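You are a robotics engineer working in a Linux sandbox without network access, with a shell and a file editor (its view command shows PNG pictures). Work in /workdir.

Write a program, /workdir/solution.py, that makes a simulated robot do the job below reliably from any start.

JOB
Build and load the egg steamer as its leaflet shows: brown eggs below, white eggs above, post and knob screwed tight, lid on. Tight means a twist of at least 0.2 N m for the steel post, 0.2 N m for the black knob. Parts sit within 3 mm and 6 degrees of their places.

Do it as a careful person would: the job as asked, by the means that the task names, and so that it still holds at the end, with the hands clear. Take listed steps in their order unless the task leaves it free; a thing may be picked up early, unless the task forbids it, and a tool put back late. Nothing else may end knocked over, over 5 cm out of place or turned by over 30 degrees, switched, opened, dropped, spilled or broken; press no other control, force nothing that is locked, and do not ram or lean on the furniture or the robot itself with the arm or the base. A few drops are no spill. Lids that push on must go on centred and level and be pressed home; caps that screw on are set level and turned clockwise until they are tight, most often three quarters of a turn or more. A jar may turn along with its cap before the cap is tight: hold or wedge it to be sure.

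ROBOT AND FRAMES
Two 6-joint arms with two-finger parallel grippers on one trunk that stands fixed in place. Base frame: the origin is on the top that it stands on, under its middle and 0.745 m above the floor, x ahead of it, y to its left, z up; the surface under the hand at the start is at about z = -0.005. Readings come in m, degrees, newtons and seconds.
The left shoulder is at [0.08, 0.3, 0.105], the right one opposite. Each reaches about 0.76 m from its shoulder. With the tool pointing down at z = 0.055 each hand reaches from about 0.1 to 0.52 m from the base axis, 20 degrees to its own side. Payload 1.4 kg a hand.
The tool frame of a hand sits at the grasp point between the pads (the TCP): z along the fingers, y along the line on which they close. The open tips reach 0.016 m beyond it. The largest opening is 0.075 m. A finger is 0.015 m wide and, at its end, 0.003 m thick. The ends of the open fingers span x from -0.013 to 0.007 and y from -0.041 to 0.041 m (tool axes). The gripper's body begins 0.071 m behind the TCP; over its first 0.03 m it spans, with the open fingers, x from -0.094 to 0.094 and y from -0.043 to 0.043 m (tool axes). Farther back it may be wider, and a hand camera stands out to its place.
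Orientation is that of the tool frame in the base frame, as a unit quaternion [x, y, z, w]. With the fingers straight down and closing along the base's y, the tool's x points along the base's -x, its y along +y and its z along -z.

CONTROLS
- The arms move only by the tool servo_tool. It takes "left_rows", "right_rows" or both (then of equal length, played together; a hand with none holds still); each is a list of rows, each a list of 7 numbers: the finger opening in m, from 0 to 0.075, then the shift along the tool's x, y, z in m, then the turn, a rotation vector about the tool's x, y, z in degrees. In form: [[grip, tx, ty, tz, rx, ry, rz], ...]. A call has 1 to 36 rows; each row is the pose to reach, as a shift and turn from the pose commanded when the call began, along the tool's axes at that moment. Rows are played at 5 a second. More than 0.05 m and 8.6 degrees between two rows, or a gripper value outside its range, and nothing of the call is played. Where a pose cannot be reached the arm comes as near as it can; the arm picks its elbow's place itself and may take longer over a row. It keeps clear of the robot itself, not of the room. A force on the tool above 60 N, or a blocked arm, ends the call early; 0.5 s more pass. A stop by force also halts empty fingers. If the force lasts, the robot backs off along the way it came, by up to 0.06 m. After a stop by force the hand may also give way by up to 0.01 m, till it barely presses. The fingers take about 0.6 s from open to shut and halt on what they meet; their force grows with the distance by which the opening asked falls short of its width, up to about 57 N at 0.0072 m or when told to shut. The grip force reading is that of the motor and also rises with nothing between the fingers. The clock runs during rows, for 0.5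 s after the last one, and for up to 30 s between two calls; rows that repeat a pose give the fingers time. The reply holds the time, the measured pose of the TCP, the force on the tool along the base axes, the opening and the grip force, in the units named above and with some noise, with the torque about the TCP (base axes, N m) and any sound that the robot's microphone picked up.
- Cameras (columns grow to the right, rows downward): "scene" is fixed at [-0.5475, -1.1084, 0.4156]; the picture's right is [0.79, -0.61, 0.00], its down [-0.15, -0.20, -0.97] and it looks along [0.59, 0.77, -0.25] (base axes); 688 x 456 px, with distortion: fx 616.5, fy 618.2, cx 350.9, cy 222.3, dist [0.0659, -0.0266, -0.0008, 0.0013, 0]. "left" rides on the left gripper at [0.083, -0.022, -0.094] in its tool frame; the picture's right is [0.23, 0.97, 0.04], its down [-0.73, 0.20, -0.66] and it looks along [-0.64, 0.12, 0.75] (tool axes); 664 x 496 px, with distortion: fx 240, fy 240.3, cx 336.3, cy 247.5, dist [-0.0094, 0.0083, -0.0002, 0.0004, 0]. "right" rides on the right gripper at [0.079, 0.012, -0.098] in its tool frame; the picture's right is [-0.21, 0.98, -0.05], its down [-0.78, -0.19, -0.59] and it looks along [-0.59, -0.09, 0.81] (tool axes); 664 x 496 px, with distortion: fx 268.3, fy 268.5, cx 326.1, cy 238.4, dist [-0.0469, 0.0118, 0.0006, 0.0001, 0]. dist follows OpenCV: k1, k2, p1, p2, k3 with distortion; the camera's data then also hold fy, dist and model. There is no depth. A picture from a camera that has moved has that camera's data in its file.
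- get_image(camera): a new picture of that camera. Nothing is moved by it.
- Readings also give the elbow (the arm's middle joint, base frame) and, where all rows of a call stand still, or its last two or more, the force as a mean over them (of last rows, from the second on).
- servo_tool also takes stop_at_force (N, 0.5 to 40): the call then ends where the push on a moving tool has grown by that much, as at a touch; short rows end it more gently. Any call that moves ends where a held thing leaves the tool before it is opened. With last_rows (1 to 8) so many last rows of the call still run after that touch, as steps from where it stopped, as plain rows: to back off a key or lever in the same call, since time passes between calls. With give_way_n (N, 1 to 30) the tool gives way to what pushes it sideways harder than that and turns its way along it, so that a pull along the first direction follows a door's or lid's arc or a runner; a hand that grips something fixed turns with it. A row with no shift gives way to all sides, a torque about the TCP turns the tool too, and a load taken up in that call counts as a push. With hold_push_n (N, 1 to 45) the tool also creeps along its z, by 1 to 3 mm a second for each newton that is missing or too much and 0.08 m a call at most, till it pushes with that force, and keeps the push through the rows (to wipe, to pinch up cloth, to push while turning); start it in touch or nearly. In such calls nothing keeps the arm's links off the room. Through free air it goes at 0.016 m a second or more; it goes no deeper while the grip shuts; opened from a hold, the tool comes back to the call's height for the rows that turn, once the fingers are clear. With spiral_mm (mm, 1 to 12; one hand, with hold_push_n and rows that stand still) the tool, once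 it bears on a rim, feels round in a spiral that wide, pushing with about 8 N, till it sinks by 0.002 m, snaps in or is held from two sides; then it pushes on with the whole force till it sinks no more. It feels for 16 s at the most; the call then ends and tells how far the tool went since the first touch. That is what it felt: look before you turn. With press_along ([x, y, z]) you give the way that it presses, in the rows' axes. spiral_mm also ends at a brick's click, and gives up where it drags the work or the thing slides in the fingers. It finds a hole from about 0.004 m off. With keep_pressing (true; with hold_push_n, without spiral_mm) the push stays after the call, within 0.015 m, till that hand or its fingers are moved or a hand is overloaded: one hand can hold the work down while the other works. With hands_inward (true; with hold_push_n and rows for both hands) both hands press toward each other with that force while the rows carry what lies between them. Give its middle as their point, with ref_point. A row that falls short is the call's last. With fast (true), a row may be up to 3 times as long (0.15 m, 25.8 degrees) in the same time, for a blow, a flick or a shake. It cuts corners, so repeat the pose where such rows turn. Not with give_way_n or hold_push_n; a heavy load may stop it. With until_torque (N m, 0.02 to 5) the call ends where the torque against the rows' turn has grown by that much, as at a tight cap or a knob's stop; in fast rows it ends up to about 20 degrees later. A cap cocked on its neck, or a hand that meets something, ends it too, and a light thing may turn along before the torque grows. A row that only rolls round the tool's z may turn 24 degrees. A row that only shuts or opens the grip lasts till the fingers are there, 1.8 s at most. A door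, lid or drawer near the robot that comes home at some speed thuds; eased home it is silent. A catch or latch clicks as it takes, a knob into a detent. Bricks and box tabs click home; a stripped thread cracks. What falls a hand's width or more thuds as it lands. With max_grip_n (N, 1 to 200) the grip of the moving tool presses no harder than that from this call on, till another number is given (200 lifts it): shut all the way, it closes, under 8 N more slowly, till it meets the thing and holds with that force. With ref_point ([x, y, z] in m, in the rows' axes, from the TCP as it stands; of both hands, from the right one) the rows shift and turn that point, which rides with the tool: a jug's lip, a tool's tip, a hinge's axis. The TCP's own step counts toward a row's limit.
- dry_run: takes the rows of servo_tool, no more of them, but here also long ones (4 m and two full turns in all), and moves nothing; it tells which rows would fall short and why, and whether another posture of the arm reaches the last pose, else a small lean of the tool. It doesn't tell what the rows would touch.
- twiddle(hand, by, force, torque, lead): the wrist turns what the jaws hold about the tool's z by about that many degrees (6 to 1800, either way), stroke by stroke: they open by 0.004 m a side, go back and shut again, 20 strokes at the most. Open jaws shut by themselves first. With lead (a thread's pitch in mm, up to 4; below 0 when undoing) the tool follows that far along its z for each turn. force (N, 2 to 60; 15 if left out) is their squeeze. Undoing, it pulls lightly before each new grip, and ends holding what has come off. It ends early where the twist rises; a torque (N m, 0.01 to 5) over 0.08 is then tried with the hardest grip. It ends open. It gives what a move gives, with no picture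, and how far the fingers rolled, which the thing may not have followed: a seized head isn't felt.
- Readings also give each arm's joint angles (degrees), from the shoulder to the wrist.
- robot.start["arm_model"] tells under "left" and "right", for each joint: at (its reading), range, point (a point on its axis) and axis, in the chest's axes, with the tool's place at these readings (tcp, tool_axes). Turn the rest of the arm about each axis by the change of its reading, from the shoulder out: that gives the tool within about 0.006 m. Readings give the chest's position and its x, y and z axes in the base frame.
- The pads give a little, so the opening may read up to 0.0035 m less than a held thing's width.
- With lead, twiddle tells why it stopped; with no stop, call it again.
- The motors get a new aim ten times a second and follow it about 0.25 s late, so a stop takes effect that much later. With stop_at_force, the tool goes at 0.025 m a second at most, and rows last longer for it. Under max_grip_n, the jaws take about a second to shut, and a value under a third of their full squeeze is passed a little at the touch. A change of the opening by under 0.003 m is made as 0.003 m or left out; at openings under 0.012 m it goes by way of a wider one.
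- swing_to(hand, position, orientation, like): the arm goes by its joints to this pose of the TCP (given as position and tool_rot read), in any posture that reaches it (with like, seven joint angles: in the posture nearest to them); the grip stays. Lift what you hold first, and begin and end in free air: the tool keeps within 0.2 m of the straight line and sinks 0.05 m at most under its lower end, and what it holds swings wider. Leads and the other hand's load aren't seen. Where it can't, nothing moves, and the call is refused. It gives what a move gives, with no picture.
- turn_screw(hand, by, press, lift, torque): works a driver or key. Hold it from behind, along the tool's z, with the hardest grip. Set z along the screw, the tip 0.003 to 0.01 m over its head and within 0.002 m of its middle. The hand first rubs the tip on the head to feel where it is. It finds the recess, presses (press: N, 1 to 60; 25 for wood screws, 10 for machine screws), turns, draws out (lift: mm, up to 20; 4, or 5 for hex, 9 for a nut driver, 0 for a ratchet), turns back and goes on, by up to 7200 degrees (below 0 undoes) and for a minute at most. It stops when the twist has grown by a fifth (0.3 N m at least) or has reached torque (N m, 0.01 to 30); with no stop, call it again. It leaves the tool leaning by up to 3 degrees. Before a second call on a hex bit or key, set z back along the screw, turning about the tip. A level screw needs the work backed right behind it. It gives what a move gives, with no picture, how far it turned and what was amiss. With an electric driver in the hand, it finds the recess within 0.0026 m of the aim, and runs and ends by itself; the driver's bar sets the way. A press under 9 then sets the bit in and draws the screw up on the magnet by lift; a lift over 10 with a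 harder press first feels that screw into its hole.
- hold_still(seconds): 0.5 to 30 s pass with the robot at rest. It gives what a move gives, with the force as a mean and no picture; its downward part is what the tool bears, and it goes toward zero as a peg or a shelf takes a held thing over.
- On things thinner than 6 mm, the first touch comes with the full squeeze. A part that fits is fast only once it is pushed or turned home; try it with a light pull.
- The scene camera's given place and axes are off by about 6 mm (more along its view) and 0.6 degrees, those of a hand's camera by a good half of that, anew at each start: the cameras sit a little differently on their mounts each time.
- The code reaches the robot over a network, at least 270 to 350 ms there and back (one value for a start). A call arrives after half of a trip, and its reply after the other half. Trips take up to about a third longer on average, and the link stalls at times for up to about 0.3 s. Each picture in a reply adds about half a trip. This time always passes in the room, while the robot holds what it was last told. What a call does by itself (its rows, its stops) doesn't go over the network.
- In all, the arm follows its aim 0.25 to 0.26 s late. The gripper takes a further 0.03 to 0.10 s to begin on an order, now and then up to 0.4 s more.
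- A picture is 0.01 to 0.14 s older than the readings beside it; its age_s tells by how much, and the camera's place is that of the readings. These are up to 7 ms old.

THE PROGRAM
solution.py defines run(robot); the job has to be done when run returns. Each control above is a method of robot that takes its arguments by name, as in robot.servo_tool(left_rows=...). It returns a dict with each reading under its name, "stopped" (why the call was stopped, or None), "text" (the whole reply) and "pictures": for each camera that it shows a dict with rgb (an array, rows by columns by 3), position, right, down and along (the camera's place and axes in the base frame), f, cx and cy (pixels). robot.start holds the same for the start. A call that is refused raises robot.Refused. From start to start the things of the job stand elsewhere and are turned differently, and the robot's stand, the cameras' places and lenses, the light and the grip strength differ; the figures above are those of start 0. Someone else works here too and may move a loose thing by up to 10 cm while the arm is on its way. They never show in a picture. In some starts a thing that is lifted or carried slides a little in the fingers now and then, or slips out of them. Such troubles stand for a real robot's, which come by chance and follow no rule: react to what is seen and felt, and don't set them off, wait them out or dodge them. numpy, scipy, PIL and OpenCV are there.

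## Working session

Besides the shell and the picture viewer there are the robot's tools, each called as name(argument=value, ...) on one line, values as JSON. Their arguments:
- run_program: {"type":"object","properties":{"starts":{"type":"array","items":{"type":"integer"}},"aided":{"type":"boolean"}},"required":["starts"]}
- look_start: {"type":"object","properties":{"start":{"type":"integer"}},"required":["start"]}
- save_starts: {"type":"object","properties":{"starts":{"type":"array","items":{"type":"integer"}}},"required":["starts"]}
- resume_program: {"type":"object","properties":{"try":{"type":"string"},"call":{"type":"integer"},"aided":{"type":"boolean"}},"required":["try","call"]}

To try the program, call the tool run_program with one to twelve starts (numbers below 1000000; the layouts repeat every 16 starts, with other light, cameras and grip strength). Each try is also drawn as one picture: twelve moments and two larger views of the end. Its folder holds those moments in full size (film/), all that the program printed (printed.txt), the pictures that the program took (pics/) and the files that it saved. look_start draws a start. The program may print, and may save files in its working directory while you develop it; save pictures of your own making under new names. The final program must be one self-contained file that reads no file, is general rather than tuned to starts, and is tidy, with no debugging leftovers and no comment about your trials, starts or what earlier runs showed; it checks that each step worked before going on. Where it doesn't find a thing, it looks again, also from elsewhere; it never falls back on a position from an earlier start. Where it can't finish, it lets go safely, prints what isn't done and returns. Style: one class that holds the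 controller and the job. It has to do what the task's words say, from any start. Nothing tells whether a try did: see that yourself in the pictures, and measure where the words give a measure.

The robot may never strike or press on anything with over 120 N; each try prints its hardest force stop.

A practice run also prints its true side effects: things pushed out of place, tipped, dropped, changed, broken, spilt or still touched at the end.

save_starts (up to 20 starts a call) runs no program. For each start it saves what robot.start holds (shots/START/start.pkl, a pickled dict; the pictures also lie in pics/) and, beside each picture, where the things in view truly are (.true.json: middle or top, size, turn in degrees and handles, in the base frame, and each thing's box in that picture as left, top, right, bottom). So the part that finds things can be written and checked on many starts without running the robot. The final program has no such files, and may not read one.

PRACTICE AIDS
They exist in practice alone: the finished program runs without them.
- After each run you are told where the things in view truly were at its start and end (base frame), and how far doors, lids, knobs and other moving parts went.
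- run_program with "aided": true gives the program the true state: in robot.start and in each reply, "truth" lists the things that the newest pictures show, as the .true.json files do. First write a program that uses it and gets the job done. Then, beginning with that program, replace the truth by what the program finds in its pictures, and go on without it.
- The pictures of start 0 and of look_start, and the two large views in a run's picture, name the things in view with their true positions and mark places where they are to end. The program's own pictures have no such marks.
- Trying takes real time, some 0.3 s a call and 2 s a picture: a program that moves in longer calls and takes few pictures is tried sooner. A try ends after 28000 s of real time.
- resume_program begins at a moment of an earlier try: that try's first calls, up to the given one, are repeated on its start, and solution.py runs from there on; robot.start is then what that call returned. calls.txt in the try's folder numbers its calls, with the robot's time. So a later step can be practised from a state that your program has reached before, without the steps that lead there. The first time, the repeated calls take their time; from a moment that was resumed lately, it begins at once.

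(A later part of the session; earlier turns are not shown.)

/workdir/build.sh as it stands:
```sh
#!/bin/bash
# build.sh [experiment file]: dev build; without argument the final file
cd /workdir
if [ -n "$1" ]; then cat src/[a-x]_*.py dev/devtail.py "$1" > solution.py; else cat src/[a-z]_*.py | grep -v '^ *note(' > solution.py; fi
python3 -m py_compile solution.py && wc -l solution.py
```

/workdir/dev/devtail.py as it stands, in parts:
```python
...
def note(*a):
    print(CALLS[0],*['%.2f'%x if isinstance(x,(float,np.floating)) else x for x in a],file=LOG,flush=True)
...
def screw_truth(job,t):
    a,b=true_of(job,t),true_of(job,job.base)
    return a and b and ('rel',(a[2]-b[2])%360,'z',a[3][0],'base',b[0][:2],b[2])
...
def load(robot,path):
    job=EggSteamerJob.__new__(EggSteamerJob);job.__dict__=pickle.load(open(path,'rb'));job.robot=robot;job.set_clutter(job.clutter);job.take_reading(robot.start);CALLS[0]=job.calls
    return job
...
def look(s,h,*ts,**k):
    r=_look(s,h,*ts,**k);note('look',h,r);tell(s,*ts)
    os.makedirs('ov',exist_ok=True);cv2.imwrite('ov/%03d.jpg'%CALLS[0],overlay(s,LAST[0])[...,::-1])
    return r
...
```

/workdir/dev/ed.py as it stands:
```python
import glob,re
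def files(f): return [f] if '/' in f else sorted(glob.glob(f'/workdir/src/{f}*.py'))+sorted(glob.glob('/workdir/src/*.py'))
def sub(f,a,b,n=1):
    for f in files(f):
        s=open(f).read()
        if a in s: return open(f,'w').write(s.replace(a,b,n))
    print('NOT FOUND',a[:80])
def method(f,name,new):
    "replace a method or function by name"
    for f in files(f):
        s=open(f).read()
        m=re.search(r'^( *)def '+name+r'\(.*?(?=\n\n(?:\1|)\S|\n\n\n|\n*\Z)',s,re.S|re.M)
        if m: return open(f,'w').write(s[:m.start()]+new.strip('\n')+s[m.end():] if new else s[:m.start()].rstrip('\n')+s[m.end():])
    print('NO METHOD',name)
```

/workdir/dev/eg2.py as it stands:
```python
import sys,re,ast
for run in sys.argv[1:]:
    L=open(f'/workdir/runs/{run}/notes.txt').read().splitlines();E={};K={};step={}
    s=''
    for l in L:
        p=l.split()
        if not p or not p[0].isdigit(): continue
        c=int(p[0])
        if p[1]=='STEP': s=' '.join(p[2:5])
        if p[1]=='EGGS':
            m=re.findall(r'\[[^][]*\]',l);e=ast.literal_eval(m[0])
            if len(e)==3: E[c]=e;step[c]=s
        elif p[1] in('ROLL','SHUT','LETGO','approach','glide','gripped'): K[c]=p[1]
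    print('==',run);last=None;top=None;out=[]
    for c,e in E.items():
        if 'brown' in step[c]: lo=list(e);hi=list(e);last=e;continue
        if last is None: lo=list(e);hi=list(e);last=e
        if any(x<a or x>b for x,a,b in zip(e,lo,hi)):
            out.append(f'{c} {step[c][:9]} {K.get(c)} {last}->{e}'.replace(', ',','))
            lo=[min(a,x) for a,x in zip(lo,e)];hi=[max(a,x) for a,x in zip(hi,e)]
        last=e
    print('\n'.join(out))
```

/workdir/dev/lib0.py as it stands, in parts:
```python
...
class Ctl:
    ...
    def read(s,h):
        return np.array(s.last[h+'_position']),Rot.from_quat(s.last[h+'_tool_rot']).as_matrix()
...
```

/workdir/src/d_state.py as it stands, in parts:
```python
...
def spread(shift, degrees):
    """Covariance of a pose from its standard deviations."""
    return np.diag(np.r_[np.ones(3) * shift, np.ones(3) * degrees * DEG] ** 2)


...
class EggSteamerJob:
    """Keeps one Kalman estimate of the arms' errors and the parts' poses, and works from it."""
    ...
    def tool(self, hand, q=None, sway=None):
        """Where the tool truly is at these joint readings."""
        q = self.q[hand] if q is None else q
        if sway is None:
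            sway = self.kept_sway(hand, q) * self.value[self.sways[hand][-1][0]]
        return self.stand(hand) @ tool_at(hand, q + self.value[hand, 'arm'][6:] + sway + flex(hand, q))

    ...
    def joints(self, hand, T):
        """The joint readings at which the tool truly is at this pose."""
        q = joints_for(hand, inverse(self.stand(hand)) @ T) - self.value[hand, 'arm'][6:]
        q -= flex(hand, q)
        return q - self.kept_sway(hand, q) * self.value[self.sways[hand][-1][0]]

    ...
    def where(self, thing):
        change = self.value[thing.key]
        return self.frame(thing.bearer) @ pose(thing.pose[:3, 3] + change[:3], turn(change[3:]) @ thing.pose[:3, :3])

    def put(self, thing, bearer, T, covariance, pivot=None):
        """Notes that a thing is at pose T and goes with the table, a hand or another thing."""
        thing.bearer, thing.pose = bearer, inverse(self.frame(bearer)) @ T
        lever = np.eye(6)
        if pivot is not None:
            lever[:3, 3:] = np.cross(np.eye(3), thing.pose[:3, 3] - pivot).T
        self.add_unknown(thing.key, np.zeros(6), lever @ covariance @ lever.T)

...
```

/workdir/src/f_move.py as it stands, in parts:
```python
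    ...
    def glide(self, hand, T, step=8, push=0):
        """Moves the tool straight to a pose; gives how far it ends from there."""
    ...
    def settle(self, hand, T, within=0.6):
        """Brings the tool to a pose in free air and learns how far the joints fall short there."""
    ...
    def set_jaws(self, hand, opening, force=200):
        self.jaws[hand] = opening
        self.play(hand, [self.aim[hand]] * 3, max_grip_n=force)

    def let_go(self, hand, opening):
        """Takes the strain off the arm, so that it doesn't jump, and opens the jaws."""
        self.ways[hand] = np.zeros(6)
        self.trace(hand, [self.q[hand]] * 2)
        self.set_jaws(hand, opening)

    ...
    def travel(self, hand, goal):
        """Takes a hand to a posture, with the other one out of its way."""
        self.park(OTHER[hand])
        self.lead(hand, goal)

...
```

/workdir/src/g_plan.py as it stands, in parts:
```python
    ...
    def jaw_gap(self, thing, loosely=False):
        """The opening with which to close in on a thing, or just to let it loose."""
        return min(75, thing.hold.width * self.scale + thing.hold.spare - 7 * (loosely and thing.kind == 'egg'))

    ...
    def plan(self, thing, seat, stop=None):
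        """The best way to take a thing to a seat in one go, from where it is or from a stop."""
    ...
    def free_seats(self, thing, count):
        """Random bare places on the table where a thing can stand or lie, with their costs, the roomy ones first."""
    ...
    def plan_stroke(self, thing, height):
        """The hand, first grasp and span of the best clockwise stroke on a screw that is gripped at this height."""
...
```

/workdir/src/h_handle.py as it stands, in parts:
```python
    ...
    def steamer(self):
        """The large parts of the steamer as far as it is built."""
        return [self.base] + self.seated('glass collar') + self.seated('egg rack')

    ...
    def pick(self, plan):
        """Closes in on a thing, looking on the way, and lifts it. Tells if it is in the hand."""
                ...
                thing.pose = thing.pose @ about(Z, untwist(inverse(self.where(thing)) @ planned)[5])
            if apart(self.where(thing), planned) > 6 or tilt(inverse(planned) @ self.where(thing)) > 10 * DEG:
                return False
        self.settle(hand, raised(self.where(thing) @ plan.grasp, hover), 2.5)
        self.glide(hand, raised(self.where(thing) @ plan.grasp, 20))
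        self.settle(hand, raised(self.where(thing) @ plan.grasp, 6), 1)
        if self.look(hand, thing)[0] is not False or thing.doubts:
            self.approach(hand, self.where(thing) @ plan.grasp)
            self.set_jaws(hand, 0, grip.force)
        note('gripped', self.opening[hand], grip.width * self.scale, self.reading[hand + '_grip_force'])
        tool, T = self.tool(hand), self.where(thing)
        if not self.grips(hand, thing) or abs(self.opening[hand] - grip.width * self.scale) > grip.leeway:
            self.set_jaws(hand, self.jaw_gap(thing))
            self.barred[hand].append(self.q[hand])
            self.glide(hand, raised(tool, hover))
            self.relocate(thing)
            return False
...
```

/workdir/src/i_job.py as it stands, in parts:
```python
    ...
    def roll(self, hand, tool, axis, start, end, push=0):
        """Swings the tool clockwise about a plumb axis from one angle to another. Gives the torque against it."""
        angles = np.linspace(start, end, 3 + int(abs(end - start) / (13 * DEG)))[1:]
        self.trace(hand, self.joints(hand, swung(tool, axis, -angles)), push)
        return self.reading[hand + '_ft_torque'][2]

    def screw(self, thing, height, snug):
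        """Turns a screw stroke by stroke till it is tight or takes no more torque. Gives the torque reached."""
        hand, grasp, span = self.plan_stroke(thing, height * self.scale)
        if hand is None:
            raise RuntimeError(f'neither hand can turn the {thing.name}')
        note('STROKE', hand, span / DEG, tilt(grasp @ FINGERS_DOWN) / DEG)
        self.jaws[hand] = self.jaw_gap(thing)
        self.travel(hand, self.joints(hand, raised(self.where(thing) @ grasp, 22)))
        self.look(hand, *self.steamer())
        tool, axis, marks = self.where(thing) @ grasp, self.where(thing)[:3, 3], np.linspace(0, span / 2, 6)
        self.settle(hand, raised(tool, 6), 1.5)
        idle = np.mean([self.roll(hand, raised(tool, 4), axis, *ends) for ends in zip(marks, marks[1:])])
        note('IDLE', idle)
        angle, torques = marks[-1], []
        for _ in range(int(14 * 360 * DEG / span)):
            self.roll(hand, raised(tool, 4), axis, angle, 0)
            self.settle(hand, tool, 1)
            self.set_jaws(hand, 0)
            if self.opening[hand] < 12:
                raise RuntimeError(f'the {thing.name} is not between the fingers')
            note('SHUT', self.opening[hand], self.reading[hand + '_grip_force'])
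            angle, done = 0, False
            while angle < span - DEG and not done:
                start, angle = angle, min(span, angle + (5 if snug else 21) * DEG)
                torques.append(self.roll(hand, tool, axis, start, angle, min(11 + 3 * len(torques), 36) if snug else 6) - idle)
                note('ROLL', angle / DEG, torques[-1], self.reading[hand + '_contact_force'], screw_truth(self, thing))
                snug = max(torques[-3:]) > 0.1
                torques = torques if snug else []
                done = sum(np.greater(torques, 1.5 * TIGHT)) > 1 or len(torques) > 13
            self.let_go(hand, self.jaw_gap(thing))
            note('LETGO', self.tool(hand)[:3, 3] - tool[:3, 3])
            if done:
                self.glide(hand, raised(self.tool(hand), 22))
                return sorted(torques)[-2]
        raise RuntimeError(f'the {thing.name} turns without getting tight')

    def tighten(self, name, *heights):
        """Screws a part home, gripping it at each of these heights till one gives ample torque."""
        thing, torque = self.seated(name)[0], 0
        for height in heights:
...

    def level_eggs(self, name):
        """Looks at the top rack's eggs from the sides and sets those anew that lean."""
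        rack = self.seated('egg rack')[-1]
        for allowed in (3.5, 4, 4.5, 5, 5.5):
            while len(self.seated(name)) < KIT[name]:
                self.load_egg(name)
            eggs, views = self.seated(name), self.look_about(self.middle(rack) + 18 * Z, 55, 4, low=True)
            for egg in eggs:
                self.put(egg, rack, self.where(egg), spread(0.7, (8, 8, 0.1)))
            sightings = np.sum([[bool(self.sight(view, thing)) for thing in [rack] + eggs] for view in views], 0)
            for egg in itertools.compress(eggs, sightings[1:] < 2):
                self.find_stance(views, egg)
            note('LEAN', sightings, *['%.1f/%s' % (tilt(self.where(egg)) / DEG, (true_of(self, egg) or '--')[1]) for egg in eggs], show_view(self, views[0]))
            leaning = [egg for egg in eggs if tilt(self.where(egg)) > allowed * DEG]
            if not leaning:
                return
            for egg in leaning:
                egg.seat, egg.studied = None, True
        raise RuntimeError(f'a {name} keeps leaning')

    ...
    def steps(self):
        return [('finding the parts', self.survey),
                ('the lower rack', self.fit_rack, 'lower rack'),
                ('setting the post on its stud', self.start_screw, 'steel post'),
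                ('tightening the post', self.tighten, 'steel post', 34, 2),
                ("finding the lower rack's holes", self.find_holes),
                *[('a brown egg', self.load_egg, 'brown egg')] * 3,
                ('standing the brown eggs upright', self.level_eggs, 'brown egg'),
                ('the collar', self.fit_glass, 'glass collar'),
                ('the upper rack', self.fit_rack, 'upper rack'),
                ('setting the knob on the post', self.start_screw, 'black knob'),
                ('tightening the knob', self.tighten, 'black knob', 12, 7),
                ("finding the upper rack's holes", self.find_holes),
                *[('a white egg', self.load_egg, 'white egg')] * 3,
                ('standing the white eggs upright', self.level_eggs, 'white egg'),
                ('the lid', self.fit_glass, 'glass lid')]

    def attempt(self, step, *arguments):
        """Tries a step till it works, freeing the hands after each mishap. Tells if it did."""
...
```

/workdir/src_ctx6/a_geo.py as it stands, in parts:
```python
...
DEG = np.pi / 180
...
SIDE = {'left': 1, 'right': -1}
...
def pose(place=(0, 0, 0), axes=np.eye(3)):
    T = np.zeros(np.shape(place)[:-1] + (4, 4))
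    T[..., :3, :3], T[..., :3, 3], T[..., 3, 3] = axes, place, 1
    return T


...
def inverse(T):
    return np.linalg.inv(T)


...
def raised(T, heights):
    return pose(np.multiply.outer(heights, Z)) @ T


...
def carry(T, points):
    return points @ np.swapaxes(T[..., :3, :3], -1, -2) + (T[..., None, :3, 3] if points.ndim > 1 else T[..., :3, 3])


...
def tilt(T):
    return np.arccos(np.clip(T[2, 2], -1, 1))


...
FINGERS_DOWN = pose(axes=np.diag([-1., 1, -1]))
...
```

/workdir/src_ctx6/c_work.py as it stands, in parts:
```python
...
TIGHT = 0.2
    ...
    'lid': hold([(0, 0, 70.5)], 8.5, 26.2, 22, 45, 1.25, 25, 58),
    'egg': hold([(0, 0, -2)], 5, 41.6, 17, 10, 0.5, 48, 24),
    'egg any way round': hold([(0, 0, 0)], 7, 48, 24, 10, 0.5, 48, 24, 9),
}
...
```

```bash
cd /workdir && cat src/g_plan.py
```

```text
    # ------------------------------------------------------------ keeping clear

    def set_clutter(self, heights):
        """Notes how high unknown things may stand on the table, and works out the distance to them all round."""
        self.clutter, levels = heights, 3 + 6 * np.arange(52, dtype=np.float32)
        outside, inside = gaps = np.full((2, *heights[::2, ::2].shape, len(levels)), 999, np.float32)
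        for height, (gap, filled) in itertools.product(levels, zip(gaps, (False, True))):
            layer = ((heights[::2, ::2] > height) == filled).astype(np.uint8)
            across = 6 * np.minimum(cv2.distanceTransform(layer, cv2.DIST_L2, cv2.DIST_MASK_PRECISE), 999)
            np.minimum(gap, np.hypot(across[..., None], levels - height), gap)
        self.clutter_gaps = outside - inside

    def clutter_gap(self, points):
        cells = (points - np.r_[TABLE_GRID[0, 0], self.table + 3]) / 6
        return ndimage.map_coordinates(self.clutter_gaps, np.moveaxis(cells, -1, 0), order=1, mode='nearest')

    def held(self, hand):
        return next((thing for thing in self.things if thing.bearer == hand), None)

    def body(self, hand, q, opening, load=None):
        """Centres and radii of balls that fill a hand, its load and its forearm, for each posture."""
        balls = gripper_balls(opening, self.mount[hand][:3, 3])
        if load:
            hull = carry(inverse(self.tool(hand)) @ self.where(load), HULLS[load.kind] * self.scale)
            balls = np.vstack([balls, np.c_[hull, np.ones(len(hull))]])
        _, elbow, first, second = np.moveaxis(arm_points(hand, q), 1, 0)
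        motor = second - 45 * (about(Z, q[:, 0]) @ about(Y, q[:, 1:4].sum(1)))[:, :3, 0]
        arm = np.stack([motor] + [first + share * (elbow - first) for share in (0, 0.25, 0.5, 0.75, 1)], 1)
        return (np.concatenate([carry(self.tool(hand, q), balls[:, :3]), arm], 1),
                np.r_[balls[:, 3], 38, 38, 36, 36, 40, 50])

    def gap_to(self, things, points):
        gaps = np.full(points.shape[:-1], 99.)
        for thing in things:
            near = (np.abs(points - self.middle(thing)) < EXTENT[thing.kind] * self.scale + 55).all(-1)
            local = carry(inverse(self.where(thing)), points[near]) / self.scale
            gaps[near] = np.minimum(gaps[near], part_gap(thing.kind, local, filled=True) * self.scale)
        return gaps

    def robot_gap(self, hand, q, points, other_q):
        """Distance to the mast, the arms' feet and pedestals, the upper arm, the other arm and the side of the work area."""
        other_tool = tool_at(OTHER[hand], other_q)
        chain = np.vstack([arm_points(OTHER[hand], other_q), carry(other_tool, np.array([[-25, 0, -40], [45, 0, -95]]))])
        rods = [(0 * Z, 20 * Z, 66), (0 * Z, 95 * Z, 40), (0 * Z, 500 * Z - 120 * X, 43), (620 * Z, 620 * Z - 150 * X, 90)]
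        rods += [(top - 90 * Z, top, 54) for top in SHOULDER.values()]
        gaps = np.min([rod_gap(points, *rod) for rod in rods + list(zip(chain, chain[1:], (75, 90, 85, 85, 70)))], 0)
        shoulder, elbow = np.moveaxis(arm_points(hand, q)[:, None, :2], 2, 0)
        for end, radius in ((elbow, 42), (shoulder + Z, 56)):
            gaps[:, :-6] = np.minimum(gaps[:, :-6], rod_gap(points[:, :-6], shoulder, end, radius))
        x, y, z = np.moveaxis(points, -1, 0)
        feet = box_gap(np.abs(x - 62) - 38, np.abs(np.abs(y) - 300) - 111, z - 66) - 3
        fence = 130 + max([410] + [SIDE[hand] * self.middle(thing)[1] for thing in self.things])
        return np.minimum(np.minimum(gaps, feet) - self.caution, fence - SIDE[hand] * y)

    def hindrance(self, hand, tool, opening):
        """The cost of how closely the robot's own guard hems in a tool pose; near its body a dry run tells."""
        descent = raised(tool, np.array([110, 85, 60, 30, 0]))
        wobbles = [T @ twist(way * size) for T in descent[:2:-1]
                   for size in np.diag([4, 4, 0, 3 * DEG, 3 * DEG, 3 * DEG])[[0, 1, 4, 5]] for way in (1, -1)]
        q = np.clip(self.joints(hand, np.concatenate([descent, wobbles])), JOINT_LOW, JOINT_HIGH)
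        points, radii = self.body(hand, q[2:5], opening)
        if (self.robot_gap(hand, q[2:5], points, posture(OTHER[hand], *PARKED)) - radii).min() > 10:
            return 0
        for known, cost in self.asked[hand]:
            if np.abs(known - q[4]).max() < DEG / 2:
                return cost
        if abs(self.jaws[hand] - opening) > 1:
            self.set_jaws(hand, opening)
        rows = self.rows(hand, [*np.linspace(self.aim[hand], q[0], 16), *q[1:]])
        text = self.robot.dry_run(**{hand + '_rows': rows})['text']
        short = np.isin(np.arange(17, 37), [int(row) for row in re.findall(r'\d+', text.split('(')[0])])
        note('ASKED', hand, tool[:3, 3], tool[:3, 2], bearing(tool[:3, 0]) / DEG, (self.robot_gap(hand, q[2:5], points, posture(OTHER[hand], *PARKED)) - radii).min(), ''.join('.x'[int(s)] for s in short), text[:250])
        self.asked[hand].append((q[4], np.inf if short[2:4].any() else 1.5 * short.sum()))
        return self.asked[hand][-1][1]

    def room(self, hand, q, floor):
        """How much room an open hand, its load and its arm have in each posture, also over a level floor."""
        points, radii = self.body(hand, q, 75, self.held(hand))
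        others = [thing for thing in self.things if thing.bearer != hand]
        return (np.min([self.gap_to(others, points), self.clutter_gap(points), points[..., 2] - self.table - floor,
                        self.robot_gap(hand, q, points, posture(OTHER[hand], *PARKED))], 0) - radii).min(1)

    def standoff(self, hand, tool, distance):
        """A posture up to this far back and up from a tool pose."""
        backs = pose(np.outer(np.linspace(distance, 0, 6), unit(Z - tool[:3, 2])))
        q = np.clip(self.joints(hand, backs @ tool), JOINT_LOW, JOINT_HIGH)
        return q[np.argmax(np.minimum(self.room(hand, q, 0), 20) - np.arange(6))]

    def find_path(self, hand, goal):
        """A smooth path of the joints that keeps its distance from everything, or as much of it as its ends allow."""
        start, load = self.q[hand], self.held(hand)
        others = [thing for thing in self.things if thing is not load]

        def path(bows, count=44):
            s = np.linspace(0, 1, count)[:, None]
            return start + (goal - start) * s * s * (3 - 2 * s) + np.sin(np.pi * s * [1, 2, 3]) @ bows

        def rate(bows):
            q = path(bows)
            points, radii = self.body(hand, q, max(self.opening[hand], self.jaws[hand]), load)
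            hard = np.min([self.gap_to(others, points), points[..., 2] - self.table,
                           self.robot_gap(hand, q, points, self.q[OTHER[hand]])], 0)
            gaps = np.array([hard, self.clutter_gap(points), points[..., 2] - self.table - HEADROOM]) - radii
            ends = [gaps[:, [end]] - 2 + np.multiply.outer([0.25, 0.25, 0.5], np.linalg.norm(points - points[end], axis=2))
                    for end in (0, -1)]
            wanted = np.minimum(np.min(ends, 0), 26)
            crowding = (np.maximum(wanted - gaps, 0).max(2) ** 2).sum(1) @ [1, 0.3, 0.1]
            safe = (gaps[0] > np.minimum(gaps[0, [0, -1]].min(0) - 2.5, 0.35 * wanted[0])).all()
            beyond = np.maximum(min(2, *leeway(q[[0, -1]])) - leeway(q), 0)
            length = np.linalg.norm(np.diff(points[:, [0, -5]], axis=0), axis=2).sum() + 60 * np.abs(np.diff(q, axis=0)).sum()
            return length + crowding + 30 * beyond.sum(), safe and beyond.max() < 1, crowding < 50

        lifts = [np.outer([1, skew, 0.25], [0, -lift, -lift * share, 0, 0, 0]) * DEG
                 for lift in (4, 9, 16, 28) for share in (0, 1) for skew in (-0.4, 0, 0.4)] + [np.zeros((3, 6))]
        (cost, safe, roomy), bows = min(((rate(bows), bows) for bows in lifts), key=lambda trial: trial[0][0])
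        for attempt in range(500):
            if safe and (roomy or attempt > 120):
                break
            nudge = np.outer(self.random.normal(size=3), self.random.normal(size=6) * [1, 1, 1, 2, 2, 2])
            trial = bows + nudge * (self.random.random(6) < 0.5) * self.random.choice([0.7, 2, 6]) * DEG
            rating = rate(trial)
            if rating[0] < cost:
                (cost, safe, roomy), bows = rating, trial
        note('path', attempt, cost, safe, roomy)
        if not safe:
            raise RuntimeError(f'the {hand} arm has no free way')
        q = path(bows, 200)
        moves = np.hypot(np.linalg.norm(np.diff(tool_at(hand, q)[:, :3, 3], axis=0), axis=1) / 24,
                         np.linalg.norm(np.diff(q, axis=0), axis=1) / (9 * DEG))
        marks = np.r_[0, np.cumsum(moves)]
        eased = marks[-1] * (1 - np.cos(np.linspace(0, np.pi, 4 + int(marks[-1]))[1:])) / 2
        return np.array([np.interp(eased, marks, joint) for joint in q.T]).T

    # ------------------------------------------------------------ choosing grasps

    def rate_poses(self, hand, tools, thing, T, opening, lift, slack=0):
        """How awkward tool poses are at a thing that is at pose T, with the way straight up; infinite if impossible.

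        The robot's own body is taken to be smaller by the slack."""
        q = self.joints(hand, raised(tools[:, None], np.array([0, 0.4, 1]) * lift))
        room, costs = leeway(q).min(1), np.full(len(tools), np.inf)
        able = room > 1
        if not able.any():
            return costs
        q = q[able].reshape(-1, 6)
        points, radii = self.body(hand, q, opening)
        back = np.abs(carry(inverse(self.tool(hand, q[0])), points[0])[:, 2] - 12)
        others = [other for other in self.things if other is not thing and other.bearer not in list(SIDE)]
        floor = np.minimum(points[..., 2] - self.table, self.gap_to([o for o in others if o.kind == 'rack'], points))
        own = part_gap(thing.kind, carry(inverse(T), points[::3]).reshape(-1, 3) / self.scale) * self.scale
        floor[::3] = np.minimum(floor[::3], own.reshape(-1, len(radii)) + 3 * (thing.bearer == hand))
        guard = self.robot_gap(hand, q, points, posture(OTHER[hand], *PARKED))
        around = np.minimum(self.gap_to([o for o in others if o.kind != 'rack'], points), guard + slack)
        shares = np.array([(floor - radii) / np.clip(0.2 * back - 1, 0.5, 14), (around - radii) / np.minimum(7 + 0.1 * back, 18),
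                           (self.clutter_gap(points) - radii) / np.minimum(7 + 0.1 * back, 18)])
        crowding = np.clip(1 - shares.reshape(3, able.sum(), -1).min(2), 0, None)
        costs[able] = np.where(crowding[:2].max(0) < 0.85, 10 * (crowding[:2] ** 2).sum(0) + 10 * np.log1p(crowding[2] ** 2)
                               + 4 * np.exp(-room[able] / 5), np.inf)
        costs[able] += 0.01 * slack * np.maximum(10 - (guard - radii).reshape(able.sum(), -1).min(1), 0)
        for barred in self.barred[hand]:
            costs[able] += 12 * np.exp(-((q[::3] - barred) ** 2).sum(1) / (25 * DEG) ** 2)
        return costs

    def jaw_gap(self, thing, loosely=False):
        """The opening with which to close in on a thing, or just to let it loose."""
        return min(75, thing.hold.width * self.scale + thing.hold.spare - 7 * (loosely and thing.kind == 'egg'))

    def grasps(self, hand, thing, T, slack):
        """The best grasp, as cost and tool pose, for each lean of the tool. Close to the robot it offers more."""
        grip, lying, hemmed = thing.hold, tilt(T) > 20 * DEG, slack and T[0, 3] < 200
        squared = T @ about(Z, bearing(T[2])) if grip is HOLDS[thing.kind] else pose(T[:3, 3])
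        leaning = pose(grip.points[:, None] * self.scale) @ about(Y, -LEANS) @ FINGERS_DOWN
        yaws, found = np.r_[YAWS, YAWS + YAWS[1] / 2] if hemmed else YAWS, []
        for off_centre in (0, 3.5) if hemmed and thing.kind == 'egg' else (0,):
            tools = squared @ about(Z, yaws) @ leaning.reshape(-1, 1, 4, 4) @ pose((-off_centre, 0, -grip.depth))
            askew = np.abs(tools[..., 2, 1])
            tried = (tools[..., 2, 2] < -0.4) & (askew < (0.45 if thing.kind == 'egg' else 0.1))
            costs = np.full(tried.shape, np.inf)
            costs[tried] = self.rate_poses(hand, tools[tried], thing, T, self.jaw_gap(thing), self.hover(thing, T), slack)
            costs += 6 * askew * lying + 2 * (1 + tools[..., 2, 2]) + off_centre / 2
            found += [(row[i], poses[i]) for row, poses in zip(costs, tools) for i in np.argsort(row)[:8 if hemmed else 1]]
        return [grasp for grasp in found if np.isfinite(grasp[0])]

    def hover(self, thing, T):
        return thing.hold.hover * self.scale * (0.6 if thing.kind == 'post' and tilt(T) > 1 else 1)

    def placing(self, hand, thing, grasp, seat):
        """The best way, as cost and the thing's pose, to bring it to a seat with this grasp (tool in thing's frame)."""
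        T = self.frame(seat.bearer) @ seat.pose
        turns = seat.turns
        if tilt(T) > 0.3 and thing.hold is HOLDS[thing.kind]:
            turns = bearing(T[2]) - bearing(grasp[:3, 1]) + np.array([-90, 90]) * DEG
        poses = T @ about(Z, turns)
        costs = self.rate_poses(hand, poses @ grasp, thing, T, self.jaw_gap(thing, loosely=True), seat.lift)
        return costs.min(), poses[costs.argmin()]

    def plan(self, thing, seat, stop=None):
        """The best way to take a thing to a seat in one go, from where it is or from a stop."""
        T, slack = (self.frame(stop.bearer) @ stop.pose, 0) if stop else (self.where(thing), 20)
        best = SimpleNamespace(cost=np.inf, thing=thing, seat=seat)
        laid_aside = thing.kind == 'egg' and seat.bearer == 'table' and tilt(seat.pose) > 1
        thing.hold = HOLDS['egg any way round' if laid_aside else thing.kind]
        options = [(cost, hand, tool) for hand in SIDE for cost, tool in self.grasps(hand, thing, T, slack)]
        for cost, hand, tool in sorted(options, key=lambda option: option[0]):
            grasp = inverse(T) @ tool
            if cost < best.cost and (tilt(seat.pose) > 0.3 or tilt(grasp @ FINGERS_DOWN) < MOST_LEAN):
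                cost += self.placing(hand, thing, grasp, seat)[0]
                if cost < best.cost and slack:
                    cost += self.hindrance(hand, tool, self.jaw_gap(thing))
                if cost < best.cost:
                    best = SimpleNamespace(cost=cost, thing=thing, seat=seat, hand=hand, grasp=grasp, hold=thing.hold)
        return best

    def seat(self, kind, bearer, T, turns=YAWS, final=True):
        """A place for a part: its pose at scale 1 on the table or another part, and how it may be turned there."""
        return SimpleNamespace(bearer=bearer, pose=pose(T[:3, 3] * self.scale, T[:3, :3]), turns=turns, final=final,
                               lift=(25 if bearer == 'table' else HOLDS[kind].entry) * self.scale)

    def free_seats(self, thing, count):
        """Random bare places on the table where a thing can stand or lie, with their costs, the roomy ones first."""
        spots = np.c_[self.random.uniform([120, -480], [480, 480], (1500, 2)), np.full(1500, self.table + 8)]
        others = [other for other in self.things if other is not thing]
        room = np.min([self.clutter_gap(spots), *(level(spots - shoulder) - 120 for shoulder in SHOULDER.values()),
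                       *(level(spots - self.middle(other)) - EXTENT[other.kind] * self.scale for other in others)], 0)
        lack = np.maximum(EXTENT[thing.kind] * self.scale + 15 - room, 0)
        for i in itertools.islice(itertools.cycle(np.argsort(lack)[:(lack < 13).sum()]), count):
            lying = thing.kind in ('post', 'egg') and tilt(self.where(thing)) > 1 and self.random.random() < 0.7
            T = about(Z, self.random.choice(YAWS)) @ self.random.choice(rest_poses(thing.kind, lying))
            yield lack[i] / 3, self.seat(thing.kind, 'table', pose(spots[i] * [1, 1, 0] / self.scale) @ T, final=False)

    def stops(self, thing, seat):
        """Places, with their costs, where a thing may wait for a new grasp. An egg does best aslant in its own hole."""
        if thing.kind == 'egg' and seat.bearer != 'table':
            for slant, heading in itertools.product((35, 50, 65, 85), YAWS):
                T = pose(seat.pose[:3, 3] / self.scale) @ about(Z, heading) @ about(Y, slant * DEG)
                if T[:2, 2] @ unit(T[:2, 3]) > -0.6:
                    yield 1 + slant / 40, self.seat('egg', seat.bearer, T, final=False)
        for cost, stop in self.free_seats(thing, 400):
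            yield cost + (16 if thing.kind == 'egg' else 4), stop

    @staticmethod
    def better(plan, leg, onward):
        """A plan, or a first leg if that costs less together with what follows it."""
        leg.cost += onward
        return leg if leg.cost < plan.cost else plan

    def plan_relay(self, plan):
        """The first leg of a way to a plan's seat with a stop between, if that beats the plan."""
        best = plan
        for tried, (onward, stop) in enumerate(self.stops(plan.thing, plan.seat)):
            if best.cost < max(onward, 3.5 + 0.04 * tried):
                break
            onward += self.plan(plan.thing, plan.seat, stop).cost
            if onward < best.cost:
                best = self.better(best, self.plan(plan.thing, stop), onward)
        return best

    def plan_detour(self, plan):
        """The first leg of the best way round an awkward plan: by a stop, or by moving a loose part out of the way."""
        best, T = self.plan_relay(plan), self.where(plan.thing)
        loose = [other for other in self.things if other.bearer == 'table' and other not in (plan.thing, self.base)]
        for other in sorted(loose, key=lambda other: apart(self.where(other), T) - EXTENT[other.kind])[:3]:
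            if best.cost < 16:
                break
            self.things.remove(other)
            onward = 12 + self.plan_relay(self.plan(plan.thing, plan.seat)).cost
            self.things.append(other)
            for cost, stop in self.free_seats(other, 30):
                if onward + cost < best.cost and apart(stop.pose, T) > 250:
                    best = self.better(best, self.plan(other, stop), onward + cost)
        return best

    def choose(self, things, seats):
        """Shares the seats out among the things and gives the plan to begin with."""
        if things[0].bearer != 'table':
            things, seats = things[:1], [min(seats, key=lambda seat: apart(seat.pose, things[0].pose))]
        plans = [[self.plan(thing, seat) for seat in seats] for thing in things]
        pairs = zip(*linear_sum_assignment([[min(plan.cost, 40) for plan in row] for row in plans]))
        plan = min((plans[i][j] for i, j in pairs), key=lambda plan: plan.cost)
        return plan if plan.cost < 5 else self.plan_detour(plan)

    def plan_stroke(self, thing, height):
        """The hand, first grasp and span of the best clockwise stroke on a screw that is gripped at this height."""
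        T, strokes = self.where(thing), [(np.inf, None, None, 0)]
        for hand, lean in itertools.product(SIDE, (0, 8, -8, 16, -16, 28, -28, 42)):
            grasps = pose(Z * height) @ about(Z, -YAWS) @ about(Y, -lean * DEG) @ FINGERS_DOWN @ pose(-10 * Z)
            costs = self.rate_poses(hand, T @ grasps, thing, T, self.jaw_gap(thing), 22) + abs(lean) / 12
            wrist = self.joints(hand, T @ grasps)[:, 5]
            for first, count in itertools.product(range(len(YAWS)), range(5, 16, 2)):
                run = (first + np.arange(count)) % len(YAWS)
                if np.abs(np.diff(wrist[run])).max() < 1:
                    strokes.append((costs[run].max() + 30 / count, hand, grasps[first], YAWS[count - 1]))
        return min(strokes, key=lambda stroke: stroke[0])[1:]
```

```bash
cd /workdir && cp -r src src_ctx7 && cat > dev/x6.py <<'E'
def experiment(robot):
    job=EggSteamerJob(robot);job.attempt(job.survey)
    print([(t.name) for t in job.things if t.kind=='egg'])
    def lift(hand,thing,height,aside):
        out=[(10,job.reading[hand+'_grip_force'],job.opening[hand])]
        for f in (14,18,22,26,30,35,40,46,200):
            job.set_jaws(hand,0,f);r=job.reading
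            out.append((f,r[hand+'_grip_force'],round(job.opening[hand],1),r.get('heard')))
            if r.get('heard'): break
        print(thing.name,str(out).replace(', None','').replace(', ',','))
        job.put(thing,'table',job.where(thing),spread(1,1));job.set_jaws(hand,65);job.glide(hand,raised(job.tool(hand),50))
    job.lift=lift
    eggs=[t for t in job.things if t.kind=='egg' and tilt(job.where(t))<.3]
    plans=sorted([job.plan(e,next(job.free_seats(e,1))[1]) for e in eggs],key=lambda p:p.cost)
    n=0
    for p in plans:
        if n<2 and np.isfinite(p.cost):
            for _ in range(2):
                p=job.plan(p.thing,p.seat)
                if job.pick(p): n+=1;break
E
./build.sh dev/x6.py
```

```text
2171 solution.py
```

run_program(starts=[75,94], aided=true)

```text
start 75: the program ran to its end; ended at 134 s after 46 calls; force stops 0; side effects: none; picture: runs/035_start75/film.png
truly, at the start (base frame, m): steamer base middle [0.318, 0.22, 0.025], turned -85.0 degrees; egg rack middle [0.288, -0.009, 0.001], turned -99.0 degrees; glass collar middle [0.451, -0.007, 0.035], turned 101.0 degrees; egg rack middle [0.546, 0.528, 0.001], turned -131.0 degrees; glass lid middle [0.483, 0.184, 0.036], turned -122.0 degrees; brown egg middle [0.15, 0.244, 0.023], turned 24.0 degrees; brown egg middle [0.157, 0.62, 0.023], turned 35.0 degrees; brown egg middle [0.379, 0.646, 0.023], turned 103.0 degrees; white egg middle [0.105, 0.468, 0.023], turned 48.0 degrees; white egg middle [0.198, 0.339, 0.023], turned 95.0 degrees; white egg middle [0.5, 0.388, 0.023], turned 118.0 degrees; steel post middle [0.103, 0.02, 0.003], turned -95.0 degrees; black knob middle [0.277, -0.148, 0.007], turned 145.0 degrees; purple topping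 pot middle [0.326, -0.226, 0.018], turned 44.0 degrees; bamboo turntable middle [0.483, -0.333, 0.008], turned -125.0 degrees; red topping pot middle [0.259, -0.279, 0.018], turned 65.0 degrees
truly, at the end (base frame, m): steamer base middle [0.318, 0.22, 0.025], turned -85.0 degrees; egg rack middle [0.288, -0.009, 0.001], turned -99.0 degrees; glass collar middle [0.451, -0.007, 0.035], turned 101.0 degrees; egg rack middle [0.546, 0.528, 0.001], turned -131.0 degrees; glass lid middle [0.483, 0.184, 0.036], turned -122.0 degrees; brown egg middle [0.15, 0.244, 0.023], turned 24.0 degrees; brown egg middle [0.157, 0.62, 0.023], turned 35.0 degrees; brown egg middle [0.379, 0.646, 0.023], turned 103.0 degrees; white egg middle [0.105, 0.468, 0.023], turned 48.0 degrees; white egg middle [0.198, 0.339, 0.023], turned 95.0 degrees; white egg middle [0.5, 0.388, 0.023], turned 118.0 degrees; steel post middle [0.103, 0.02, 0.003], turned -95.0 degrees; black knob middle [0.277, -0.148, 0.007], turned 145.0 degrees; green topping pot middle [0.192, -0.403, 0.018], turned 36.0 degrees; egg holder middle [0.32, 0.491, 0.002], turned -93.0 degrees; blue topping pot middle [0.25, -0.358, 0.018], turned 70.0 degrees
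['brown egg', 'brown egg', 'brown egg', 'white egg', 'white egg', 'white egg']
AttributeError: Can't get local object 'experiment.<locals>.lift'

start 94: the program ran to its end; ended at 130 s after 43 calls; force stops 0; side effects: none; picture: runs/035_start94/film.png
truly, at the start (base frame, m): steamer base middle [0.259, 0.195, 0.031], turned 175.0 degrees; egg rack middle [0.299, -0.008, 0.008], turned 2.0 degrees; glass collar middle [0.494, 0.124, 0.041], turned -22.0 degrees; egg rack middle [0.659, 0.42, 0.008], turned -38.0 degrees; glass lid middle [0.457, -0.11, 0.042], turned 63.0 degrees; brown egg middle [0.505, 0.562, 0.029], turned 174.0 degrees; brown egg middle [0.239, 0.493, 0.029], turned 178.0 degrees; brown egg middle [0.342, 0.364, 0.036], turned -104.0 degrees; white egg middle [0.558, 0.284, 0.029], turned 9.0 degrees; white egg middle [0.239, 0.41, 0.029], turned -6.0 degrees; white egg middle [0.49, 0.339, 0.029], turned 15.0 degrees; steel post middle [0.169, -0.011, 0.01], turned 170.0 degrees; black knob middle [0.132, -0.186, 0.013], turned -38.0 degrees; purple topping pot middle [0.298, -0.303, 0.024], turned 26.0 degrees; bamboo turntable middle [0.411, -0.457, 0.016], turned -117.0 degrees; yellow topping pot middle [0.195, -0.217, 0.024], turned 47.0 degrees
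truly, at the end (base frame, m): steamer base middle [0.259, 0.195, 0.031], turned 175.0 degrees; egg rack middle [0.299, -0.008, 0.008], turned 2.0 degrees; glass collar middle [0.494, 0.124, 0.041], turned -22.0 degrees; egg rack middle [0.659, 0.42, 0.008], turned -38.0 degrees; glass lid middle [0.457, -0.11, 0.042], turned 63.0 degrees; brown egg middle [0.505, 0.562, 0.029], turned 174.0 degrees; brown egg middle [0.239, 0.493, 0.029], turned 178.0 degrees; brown egg middle [0.342, 0.364, 0.036], turned -104.0 degrees; white egg middle [0.558, 0.284, 0.029], turned 9.0 degrees; white egg middle [0.239, 0.41, 0.029], turned -6.0 degrees; white egg middle [0.49, 0.339, 0.029], turned 15.0 degrees; steel post middle [0.169, -0.011, 0.01], turned 170.0 degrees; black knob middle [0.132, -0.186, 0.013], turned -38.0 degrees; egg holder middle [0.395, 0.427, 0.008], turned -104.0 degrees; green topping pot middle [0.138, -0.493, 0.024], turned 111.0 degrees; red topping pot middle [0.17, -0.342, 0.024], turned 68.0 degrees
['brown egg', 'brown egg', 'brown egg', 'white egg', 'white egg', 'white egg']
AttributeError: Can't get local object 'experiment.<locals>.lift'
```

```bash
cd /workdir && sed -i 's/job.lift=lift/EggSteamerJob.lift=staticmethod(lift)/' dev/x6.py && ./build.sh dev/x6.py
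```

```text
2171 solution.py
```

run_program(starts=[94], aided=true)

```text
start 94: the program ran to its end; ended at 210 s after 88 calls; force stops 0; side effects: steamer white egg broken; steamer white egg broken; picture: runs/036_start94/film.png
truly, at the start (base frame, m): steamer base middle [0.259, 0.195, 0.031], turned 175.0 degrees; egg rack middle [0.299, -0.008, 0.008], turned 2.0 degrees; glass collar middle [0.494, 0.124, 0.041], turned -22.0 degrees; egg rack middle [0.659, 0.42, 0.008], turned -38.0 degrees; glass lid middle [0.457, -0.11, 0.042], turned 63.0 degrees; brown egg middle [0.505, 0.562, 0.029], turned 174.0 degrees; brown egg middle [0.239, 0.493, 0.029], turned 178.0 degrees; brown egg middle [0.342, 0.364, 0.036], turned -104.0 degrees; white egg middle [0.558, 0.284, 0.029], turned 9.0 degrees; white egg middle [0.239, 0.41, 0.029], turned -6.0 degrees; white egg middle [0.49, 0.339, 0.029], turned 15.0 degrees; steel post middle [0.169, -0.011, 0.01], turned 170.0 degrees; black knob middle [0.132, -0.186, 0.013], turned -38.0 degrees; purple topping pot middle [0.298, -0.303, 0.024], turned 26.0 degrees; bamboo turntable middle [0.411, -0.457, 0.016], turned -117.0 degrees; yellow topping pot middle [0.195, -0.217, 0.024], turned 47.0 degrees
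truly, at the end (base frame, m): steamer base middle [0.259, 0.195, 0.031], turned 175.0 degrees; egg rack middle [0.299, -0.008, 0.008], turned 2.0 degrees; glass collar middle [0.494, 0.124, 0.041], turned -22.0 degrees; egg rack middle [0.659, 0.42, 0.008], turned -38.0 degrees; glass lid middle [0.457, -0.11, 0.042], turned 63.0 degrees; brown egg middle [0.505, 0.562, 0.029], turned 174.0 degrees; brown egg middle [0.239, 0.493, 0.029], turned 178.0 degrees; brown egg middle [0.342, 0.364, 0.036], turned -104.0 degrees; white egg middle [0.558, 0.284, 0.029], turned 9.0 degrees; white egg middle [-6.086, 12.333, -60.711], turned -6.0 degrees; white egg middle [-5.884, 13.312, -60.711], turned 15.0 degrees; steel post middle [0.169, -0.011, 0.01], turned 170.0 degrees; black knob middle [0.132, -0.186, 0.013], turned -38.0 degrees; egg holder middle [0.395, 0.427, 0.008], turned -104.0 degrees; green topping pot middle [0.138, -0.493, 0.024], turned 111.0 degrees; red topping pot middle [0.17, -0.342, 0.024], turned 68.0 degrees
['brown egg', 'brown egg', 'brown egg', 'white egg', 'white egg', 'white egg']
white egg [(10,6.6,45.199999999999996),(14,16.0,44.9),(18,16.0,44.9),(22,16.8,44.9),(26,22.7,44.9),(30,28.2,44.6),(35,34.1,44.6),(40,33.9,44.6),(46,44.3,44.2,'crash')]
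white egg [(10,10.7,45.199999999999996),(14,11.7,45.2),(18,16.5,45.2),(22,17.5,45.2),(26,22.5,44.9),(30,29.0,44.9),(35,34.9,44.9),(40,34.7,44.9),(46,35.2,44.9),(200,58.5,38.9,'crash')]
```

```bash
cd /workdir && grep -h LEAN runs/02[89]*/notes.txt runs/032*/notes.txt | awk '{print $7,$8,$9}' | tr '\n' '|'; grep -n "def swung" -A6 src/a_geo.py; grep -n "def level" -B1 -A3 src/a_geo.py; grep -n "def carry" -A4 src/a_geo.py
```

```text
2.2/1 0.3/1 4.0/4|0.0/1 0.6/1 0.8/1|9.9/9 0.6/0 1.9/1|1.3/1 0.9/0 1.6/2|1.3/1 2.3/2 0.3/1|1.1/1 0.6/1 3.0/2|1.1/0 1.3/2 0.4/1|1.2/1 2.2/2 12.9/13|2.4/2 1.7/1 0.8/1|1.3/1 4.4/4 1.8/1|1.5/1 1.2/1 0.3/1|2.0/2 15.2/17 3.7/3|1.5/2 1.6/2 1.6/1|0.7/1 1.3/2 0.7/1|1.2/1 0.2/0 0.7/0|2.0/2 0.9/1 1.1/1|1.8/2 2.3/2 4.0/4|2.3/3 0.5/0 2.2/2|1.0/1 1.2/1 1.8/2|1.0/2 1.7/1 1.0/1|4.3/4 9.6/10 1.2/2|1.6/2 1.8/2 0.4/1|1.2/1 3.8/3 1.0/1|1.3/1 0.9/1 1.1/1|1.7/2 0.9/1 0.7/1|2.0/2 2.2/2 3.4/4|3.6/0 0.2/0 3.5/0|0.1/0 2.5/0 1.2/0|0.8/1 2.0/3 0.6/1|3.1/1 4.3/0 2.1/2|1.2/1 2.0/2 0.5/2|2.0/2 0.8/1 0.4/0|0.5/1 1.2/1 1.3/1|3.6/4 1.8/2 1.2/1|3.1/4 1.4/1 1.1/1|46:def swung(T, place, angles):
47-    """A pose turned about the plumb line through a place."""
48-    return pose(place) @ about(Z, angles) @ pose(-place) @ T
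49-
50-
51-def raised(T, heights):
52-    return pose(np.multiply.outer(heights, Z)) @ T
70-
71:def level(v):
72-    """Length of a vector's level part."""
73-    return np.hypot(v[..., 0], v[..., 1])
74-
63:def carry(T, points):
64-    return points @ np.swapaxes(T[..., :3, :3], -1, -2) + (T[..., None, :3, 3] if points.ndim > 1 else T[..., :3, 3])
65-
66-
67-def bearing(v):
```

```bash
cd /workdir && PYTHONPATH=dev python3 - <<'E'
from ed import *
sub('f','''    def let_go(self, hand, opening):''','''    def shut(self, hand, force=200):
        """Closes the jaws slowly till they touch, so that nothing is jolted, and then squeezes."""
        self.set_jaws(hand, 0, 5)
        note('touch', self.opening[hand], self.reading[hand + '_grip_force'])
        self.set_jaws(hand, 0, force)

    def let_go(self, hand, opening):''')
sub('h','self.set_jaws(hand, 0, grip.force)','self.shut(hand, grip.force)')
sub('c_w',"5, 41.6, 17, 10, 0.5","5, 41.6, 17, 18, 0.5")
sub('c_w',"7, 48, 24, 10, 0.5","7, 48, 24, 18, 0.5")
sub('a','''def raised(T, heights):''','''def pivot_shift(course, place):
    """Most of the level way from a place to the plumb line about which a course of poses has turned."""
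    moves = course @ inverse(course[0]) @ pose(place)
    moves -= moves.mean(0)
    turns, shifts = moves[:, :2, :2].reshape(-1, 2), moves[:, :2, 3].ravel()
    return np.r_[np.linalg.solve(turns.T @ turns + 1.5 * np.eye(2), -shifts @ turns), 0]


def raised(T, heights):''')
method('i','screw','''    def screw(self, thing, height, snug):
        """Turns a screw stroke by stroke till it is tight or takes no more torque. Gives the torque reached."""
        hand, grasp, span = self.plan_stroke(thing, height * self.scale)
        if hand is None:
            raise RuntimeError(f'neither hand can turn the {thing.name}')
        note('STROKE', hand, span / DEG, tilt(grasp @ FINGERS_DOWN) / DEG)
        self.jaws[hand] = self.jaw_gap(thing)
        self.travel(hand, self.joints(hand, raised(self.where(thing) @ grasp, 22)))
        self.look(hand, *self.steamer())
        tool, axis, marks = self.where(thing) @ grasp, carry(self.where(thing), height * Z), np.linspace(0, span / 2, 6)
        self.settle(hand, raised(tool, 6), 1.5)
        idle = np.mean([self.roll(hand, raised(tool, 4), axis, *ends) for ends in zip(marks, marks[1:])])
        note('IDLE', idle)
        angle, torques = marks[-1], []
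        for _ in range(int(14 * 360 * DEG / span)):
            self.roll(hand, raised(tool, 4), axis, angle, 0)
            self.settle(hand, tool, 1)
            self.shut(hand)
            if self.opening[hand] < 12:
                raise RuntimeError(f'the {thing.name} is not between the fingers')
            note('SHUT', self.opening[hand], self.reading[hand + '_grip_force'], self.tool(hand)[:3, 3] - tool[:3, 3])
            angle, done, course = 0, False, [self.tool(hand)]
            while angle < span - DEG and not done:
                start, angle = angle, min(span, angle + (5 if snug else 21) * DEG)
                torques.append(self.roll(hand, tool, axis, start, angle, push=min(12 + 3 * len(torques), 36)) - idle)
                course.append(self.tool(hand))
                note('ROLL', angle / DEG, torques[-1], self.reading[hand + '_contact_force'], screw_truth(self, thing))
                snug = max(torques[-3:]) > 0.1
                torques = torques if snug else []
                done = sum(np.greater(torques, 1.5 * TIGHT)) > 1 or len(torques) > 13
            self.let_go(hand, self.jaw_gap(thing))
            if done:
                self.glide(hand, raised(self.tool(hand), 22))
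                return sorted(torques)[-2]
            shift = np.clip(pivot_shift(np.array(course), axis), -1.5, 1.5)
            tool, axis = pose(shift) @ tool, axis + shift
            note('LETGO', shift, axis)
        raise RuntimeError(f'the {thing.name} turns without getting tight')
''')
sub('i','''    def level_eggs(self, name):
        """Looks at the top rack's eggs from the sides and sets those anew that lean."""''','''    def level_eggs(self, name, degrees):
        """Looks at the top rack's eggs from the sides and sets those anew that lean more than this."""''')
sub('i','for allowed in (3.5, 4, 4.5, 5, 5.5):','for allowed in np.geomspace(degrees, 5.5, 5):')
sub('i',"self.level_eggs, 'brown egg')","self.level_eggs, 'brown egg', 2.6)")
sub('i',"self.level_eggs, 'white egg')","self.level_eggs, 'white egg', 3.5)")
s=open('dev/devtail.py').read()
s=s.replace("job.robot=robot;job.set_clutter","job.robot=robot;job.__dict__.setdefault('casts',{h:np.ones(3) for h in SIDE});job.set_clutter")
open('dev/devtail.py','w').write(s)
E
grep -n "casts" src/*.py | cut -c1-200; cat dev/x5.py; ./build.sh dev/x5.py
```

```text
src/d_state.py:51:        self.casts = dict.fromkeys(SIDE, np.ones(3))
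src/d_state.py:208:            view.free, view.cast = gripper_mask(view, self.lens_mount(camera), view.opening), self.casts[camera]
src/h_handle.py:15:            self.casts[hand] = self.casts[hand] * colour_cast(own)
src/h_handle.py:17:                view.free, view.cast = gripper_mask(view, self.lens_mount(hand), view.opening), self.casts[hand]
def experiment(robot):
    import glob
    if robot.start['time_s']>1:
        c=[f for f in glob.glob('/workdir/runs/*/job_*_t%.1f.pkl'%robot.start['time_s'])]
        job=load(robot,sorted(c)[-1])
    else:
        job=EggSteamerJob(robot);job.done=0
    def keep():
        job.command('hold_still',seconds=.5)
        save(job,'%02d_c%d_t%.1f'%(job.done,CALLS[0],job.reading['time_s']))
    for name,f,*a in job.steps()[job.done:13]:
        note('STEP',name,job.reading['time_s'],time.strftime('%X'),'MB',__import__('resource').getrusage(0).ru_maxrss//1024,'cpu',time.process_time())
        if not job.attempt(f,*a): print('FAILED',name);break
        job.done+=1;keep()
    job.attempt(job.stand_clear)
ATTEMPTS=5
2184 solution.py
```

resume_program(try="032_start73", call=427, aided=true)

```text
start 73: the program ran to its end; ended at 1439 s after 240 calls; force stops 0; side effects: none; picture: runs/037_start73/film.png
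truly, at the start (base frame, m): steamer base middle [0.209, 0.04, 0.03], turned -12.0 degrees; egg rack middle [0.144, -0.14, 0.007], turned 126.0 degrees; glass collar middle [0.444, -0.209, 0.04], turned -78.0 degrees; egg rack middle [0.422, 0.285, 0.007], turned -72.0 degrees; glass lid middle [0.404, 0.096, 0.042], turned -146.0 degrees; brown egg middle [0.247, 0.509, 0.028], turned 22.0 degrees; brown egg middle [0.226, 0.189, 0.028], turned 3.0 degrees; brown egg middle [0.37, 0.48, 0.028], turned 52.0 degrees; white egg middle [0.114, 0.474, 0.028], turned 158.0 degrees; white egg middle [0.036, 0.166, 0.028], turned 109.0 degrees; white egg middle [0.251, 0.263, 0.036], turned -32.0 degrees; steel post middle [0.206, -0.259, 0.009], turned -15.0 degrees; black knob middle [0.487, -0.046, 0.012], turned 174.0 degrees; bamboo turntable middle [0.44, -0.404, 0.016], turned -22.0 degrees; egg holder middle [0.234, 0.345, 0.007], turned -105.0 degrees; purple topping pot middle [0.263, -0.444, 0.023], turned 54.0 degrees
truly, at the end (base frame, m): steamer base middle [0.211, 0.039, 0.03], turned -13.0 degrees; egg rack middle [0.211, 0.04, 0.117], turned 100.0 degrees; glass collar middle [0.211, 0.04, 0.076], turned -27.0 degrees; egg rack middle [0.21, 0.04, 0.043], turned -132.0 degrees; glass lid middle [0.404, 0.096, 0.042], turned -146.0 degrees; brown egg middle [0.249, 0.052, 0.057], turned -22.0 degrees; brown egg middle [0.181, 0.066, 0.057], turned 38.0 degrees; brown egg middle [0.202, 0.0, 0.057], turned -61.0 degrees; white egg middle [0.114, 0.474, 0.028], turned 158.0 degrees; white egg middle [0.036, 0.166, 0.028], turned 109.0 degrees; white egg middle [0.251, 0.263, 0.036], turned -32.0 degrees; steel post middle [0.211, 0.039, 0.094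], turned 13.0 degrees; black knob middle [0.211, 0.039, 0.14], turned -146.0 degrees; yellow topping pot middle [0.156, -0.38, 0.023], turned 141.0 degrees; red topping pot middle [0.202, -0.476, 0.023], turned 103.0 degrees; purple topping pot middle [0.263, -0.444, 0.023], turned 54.0 degrees
```

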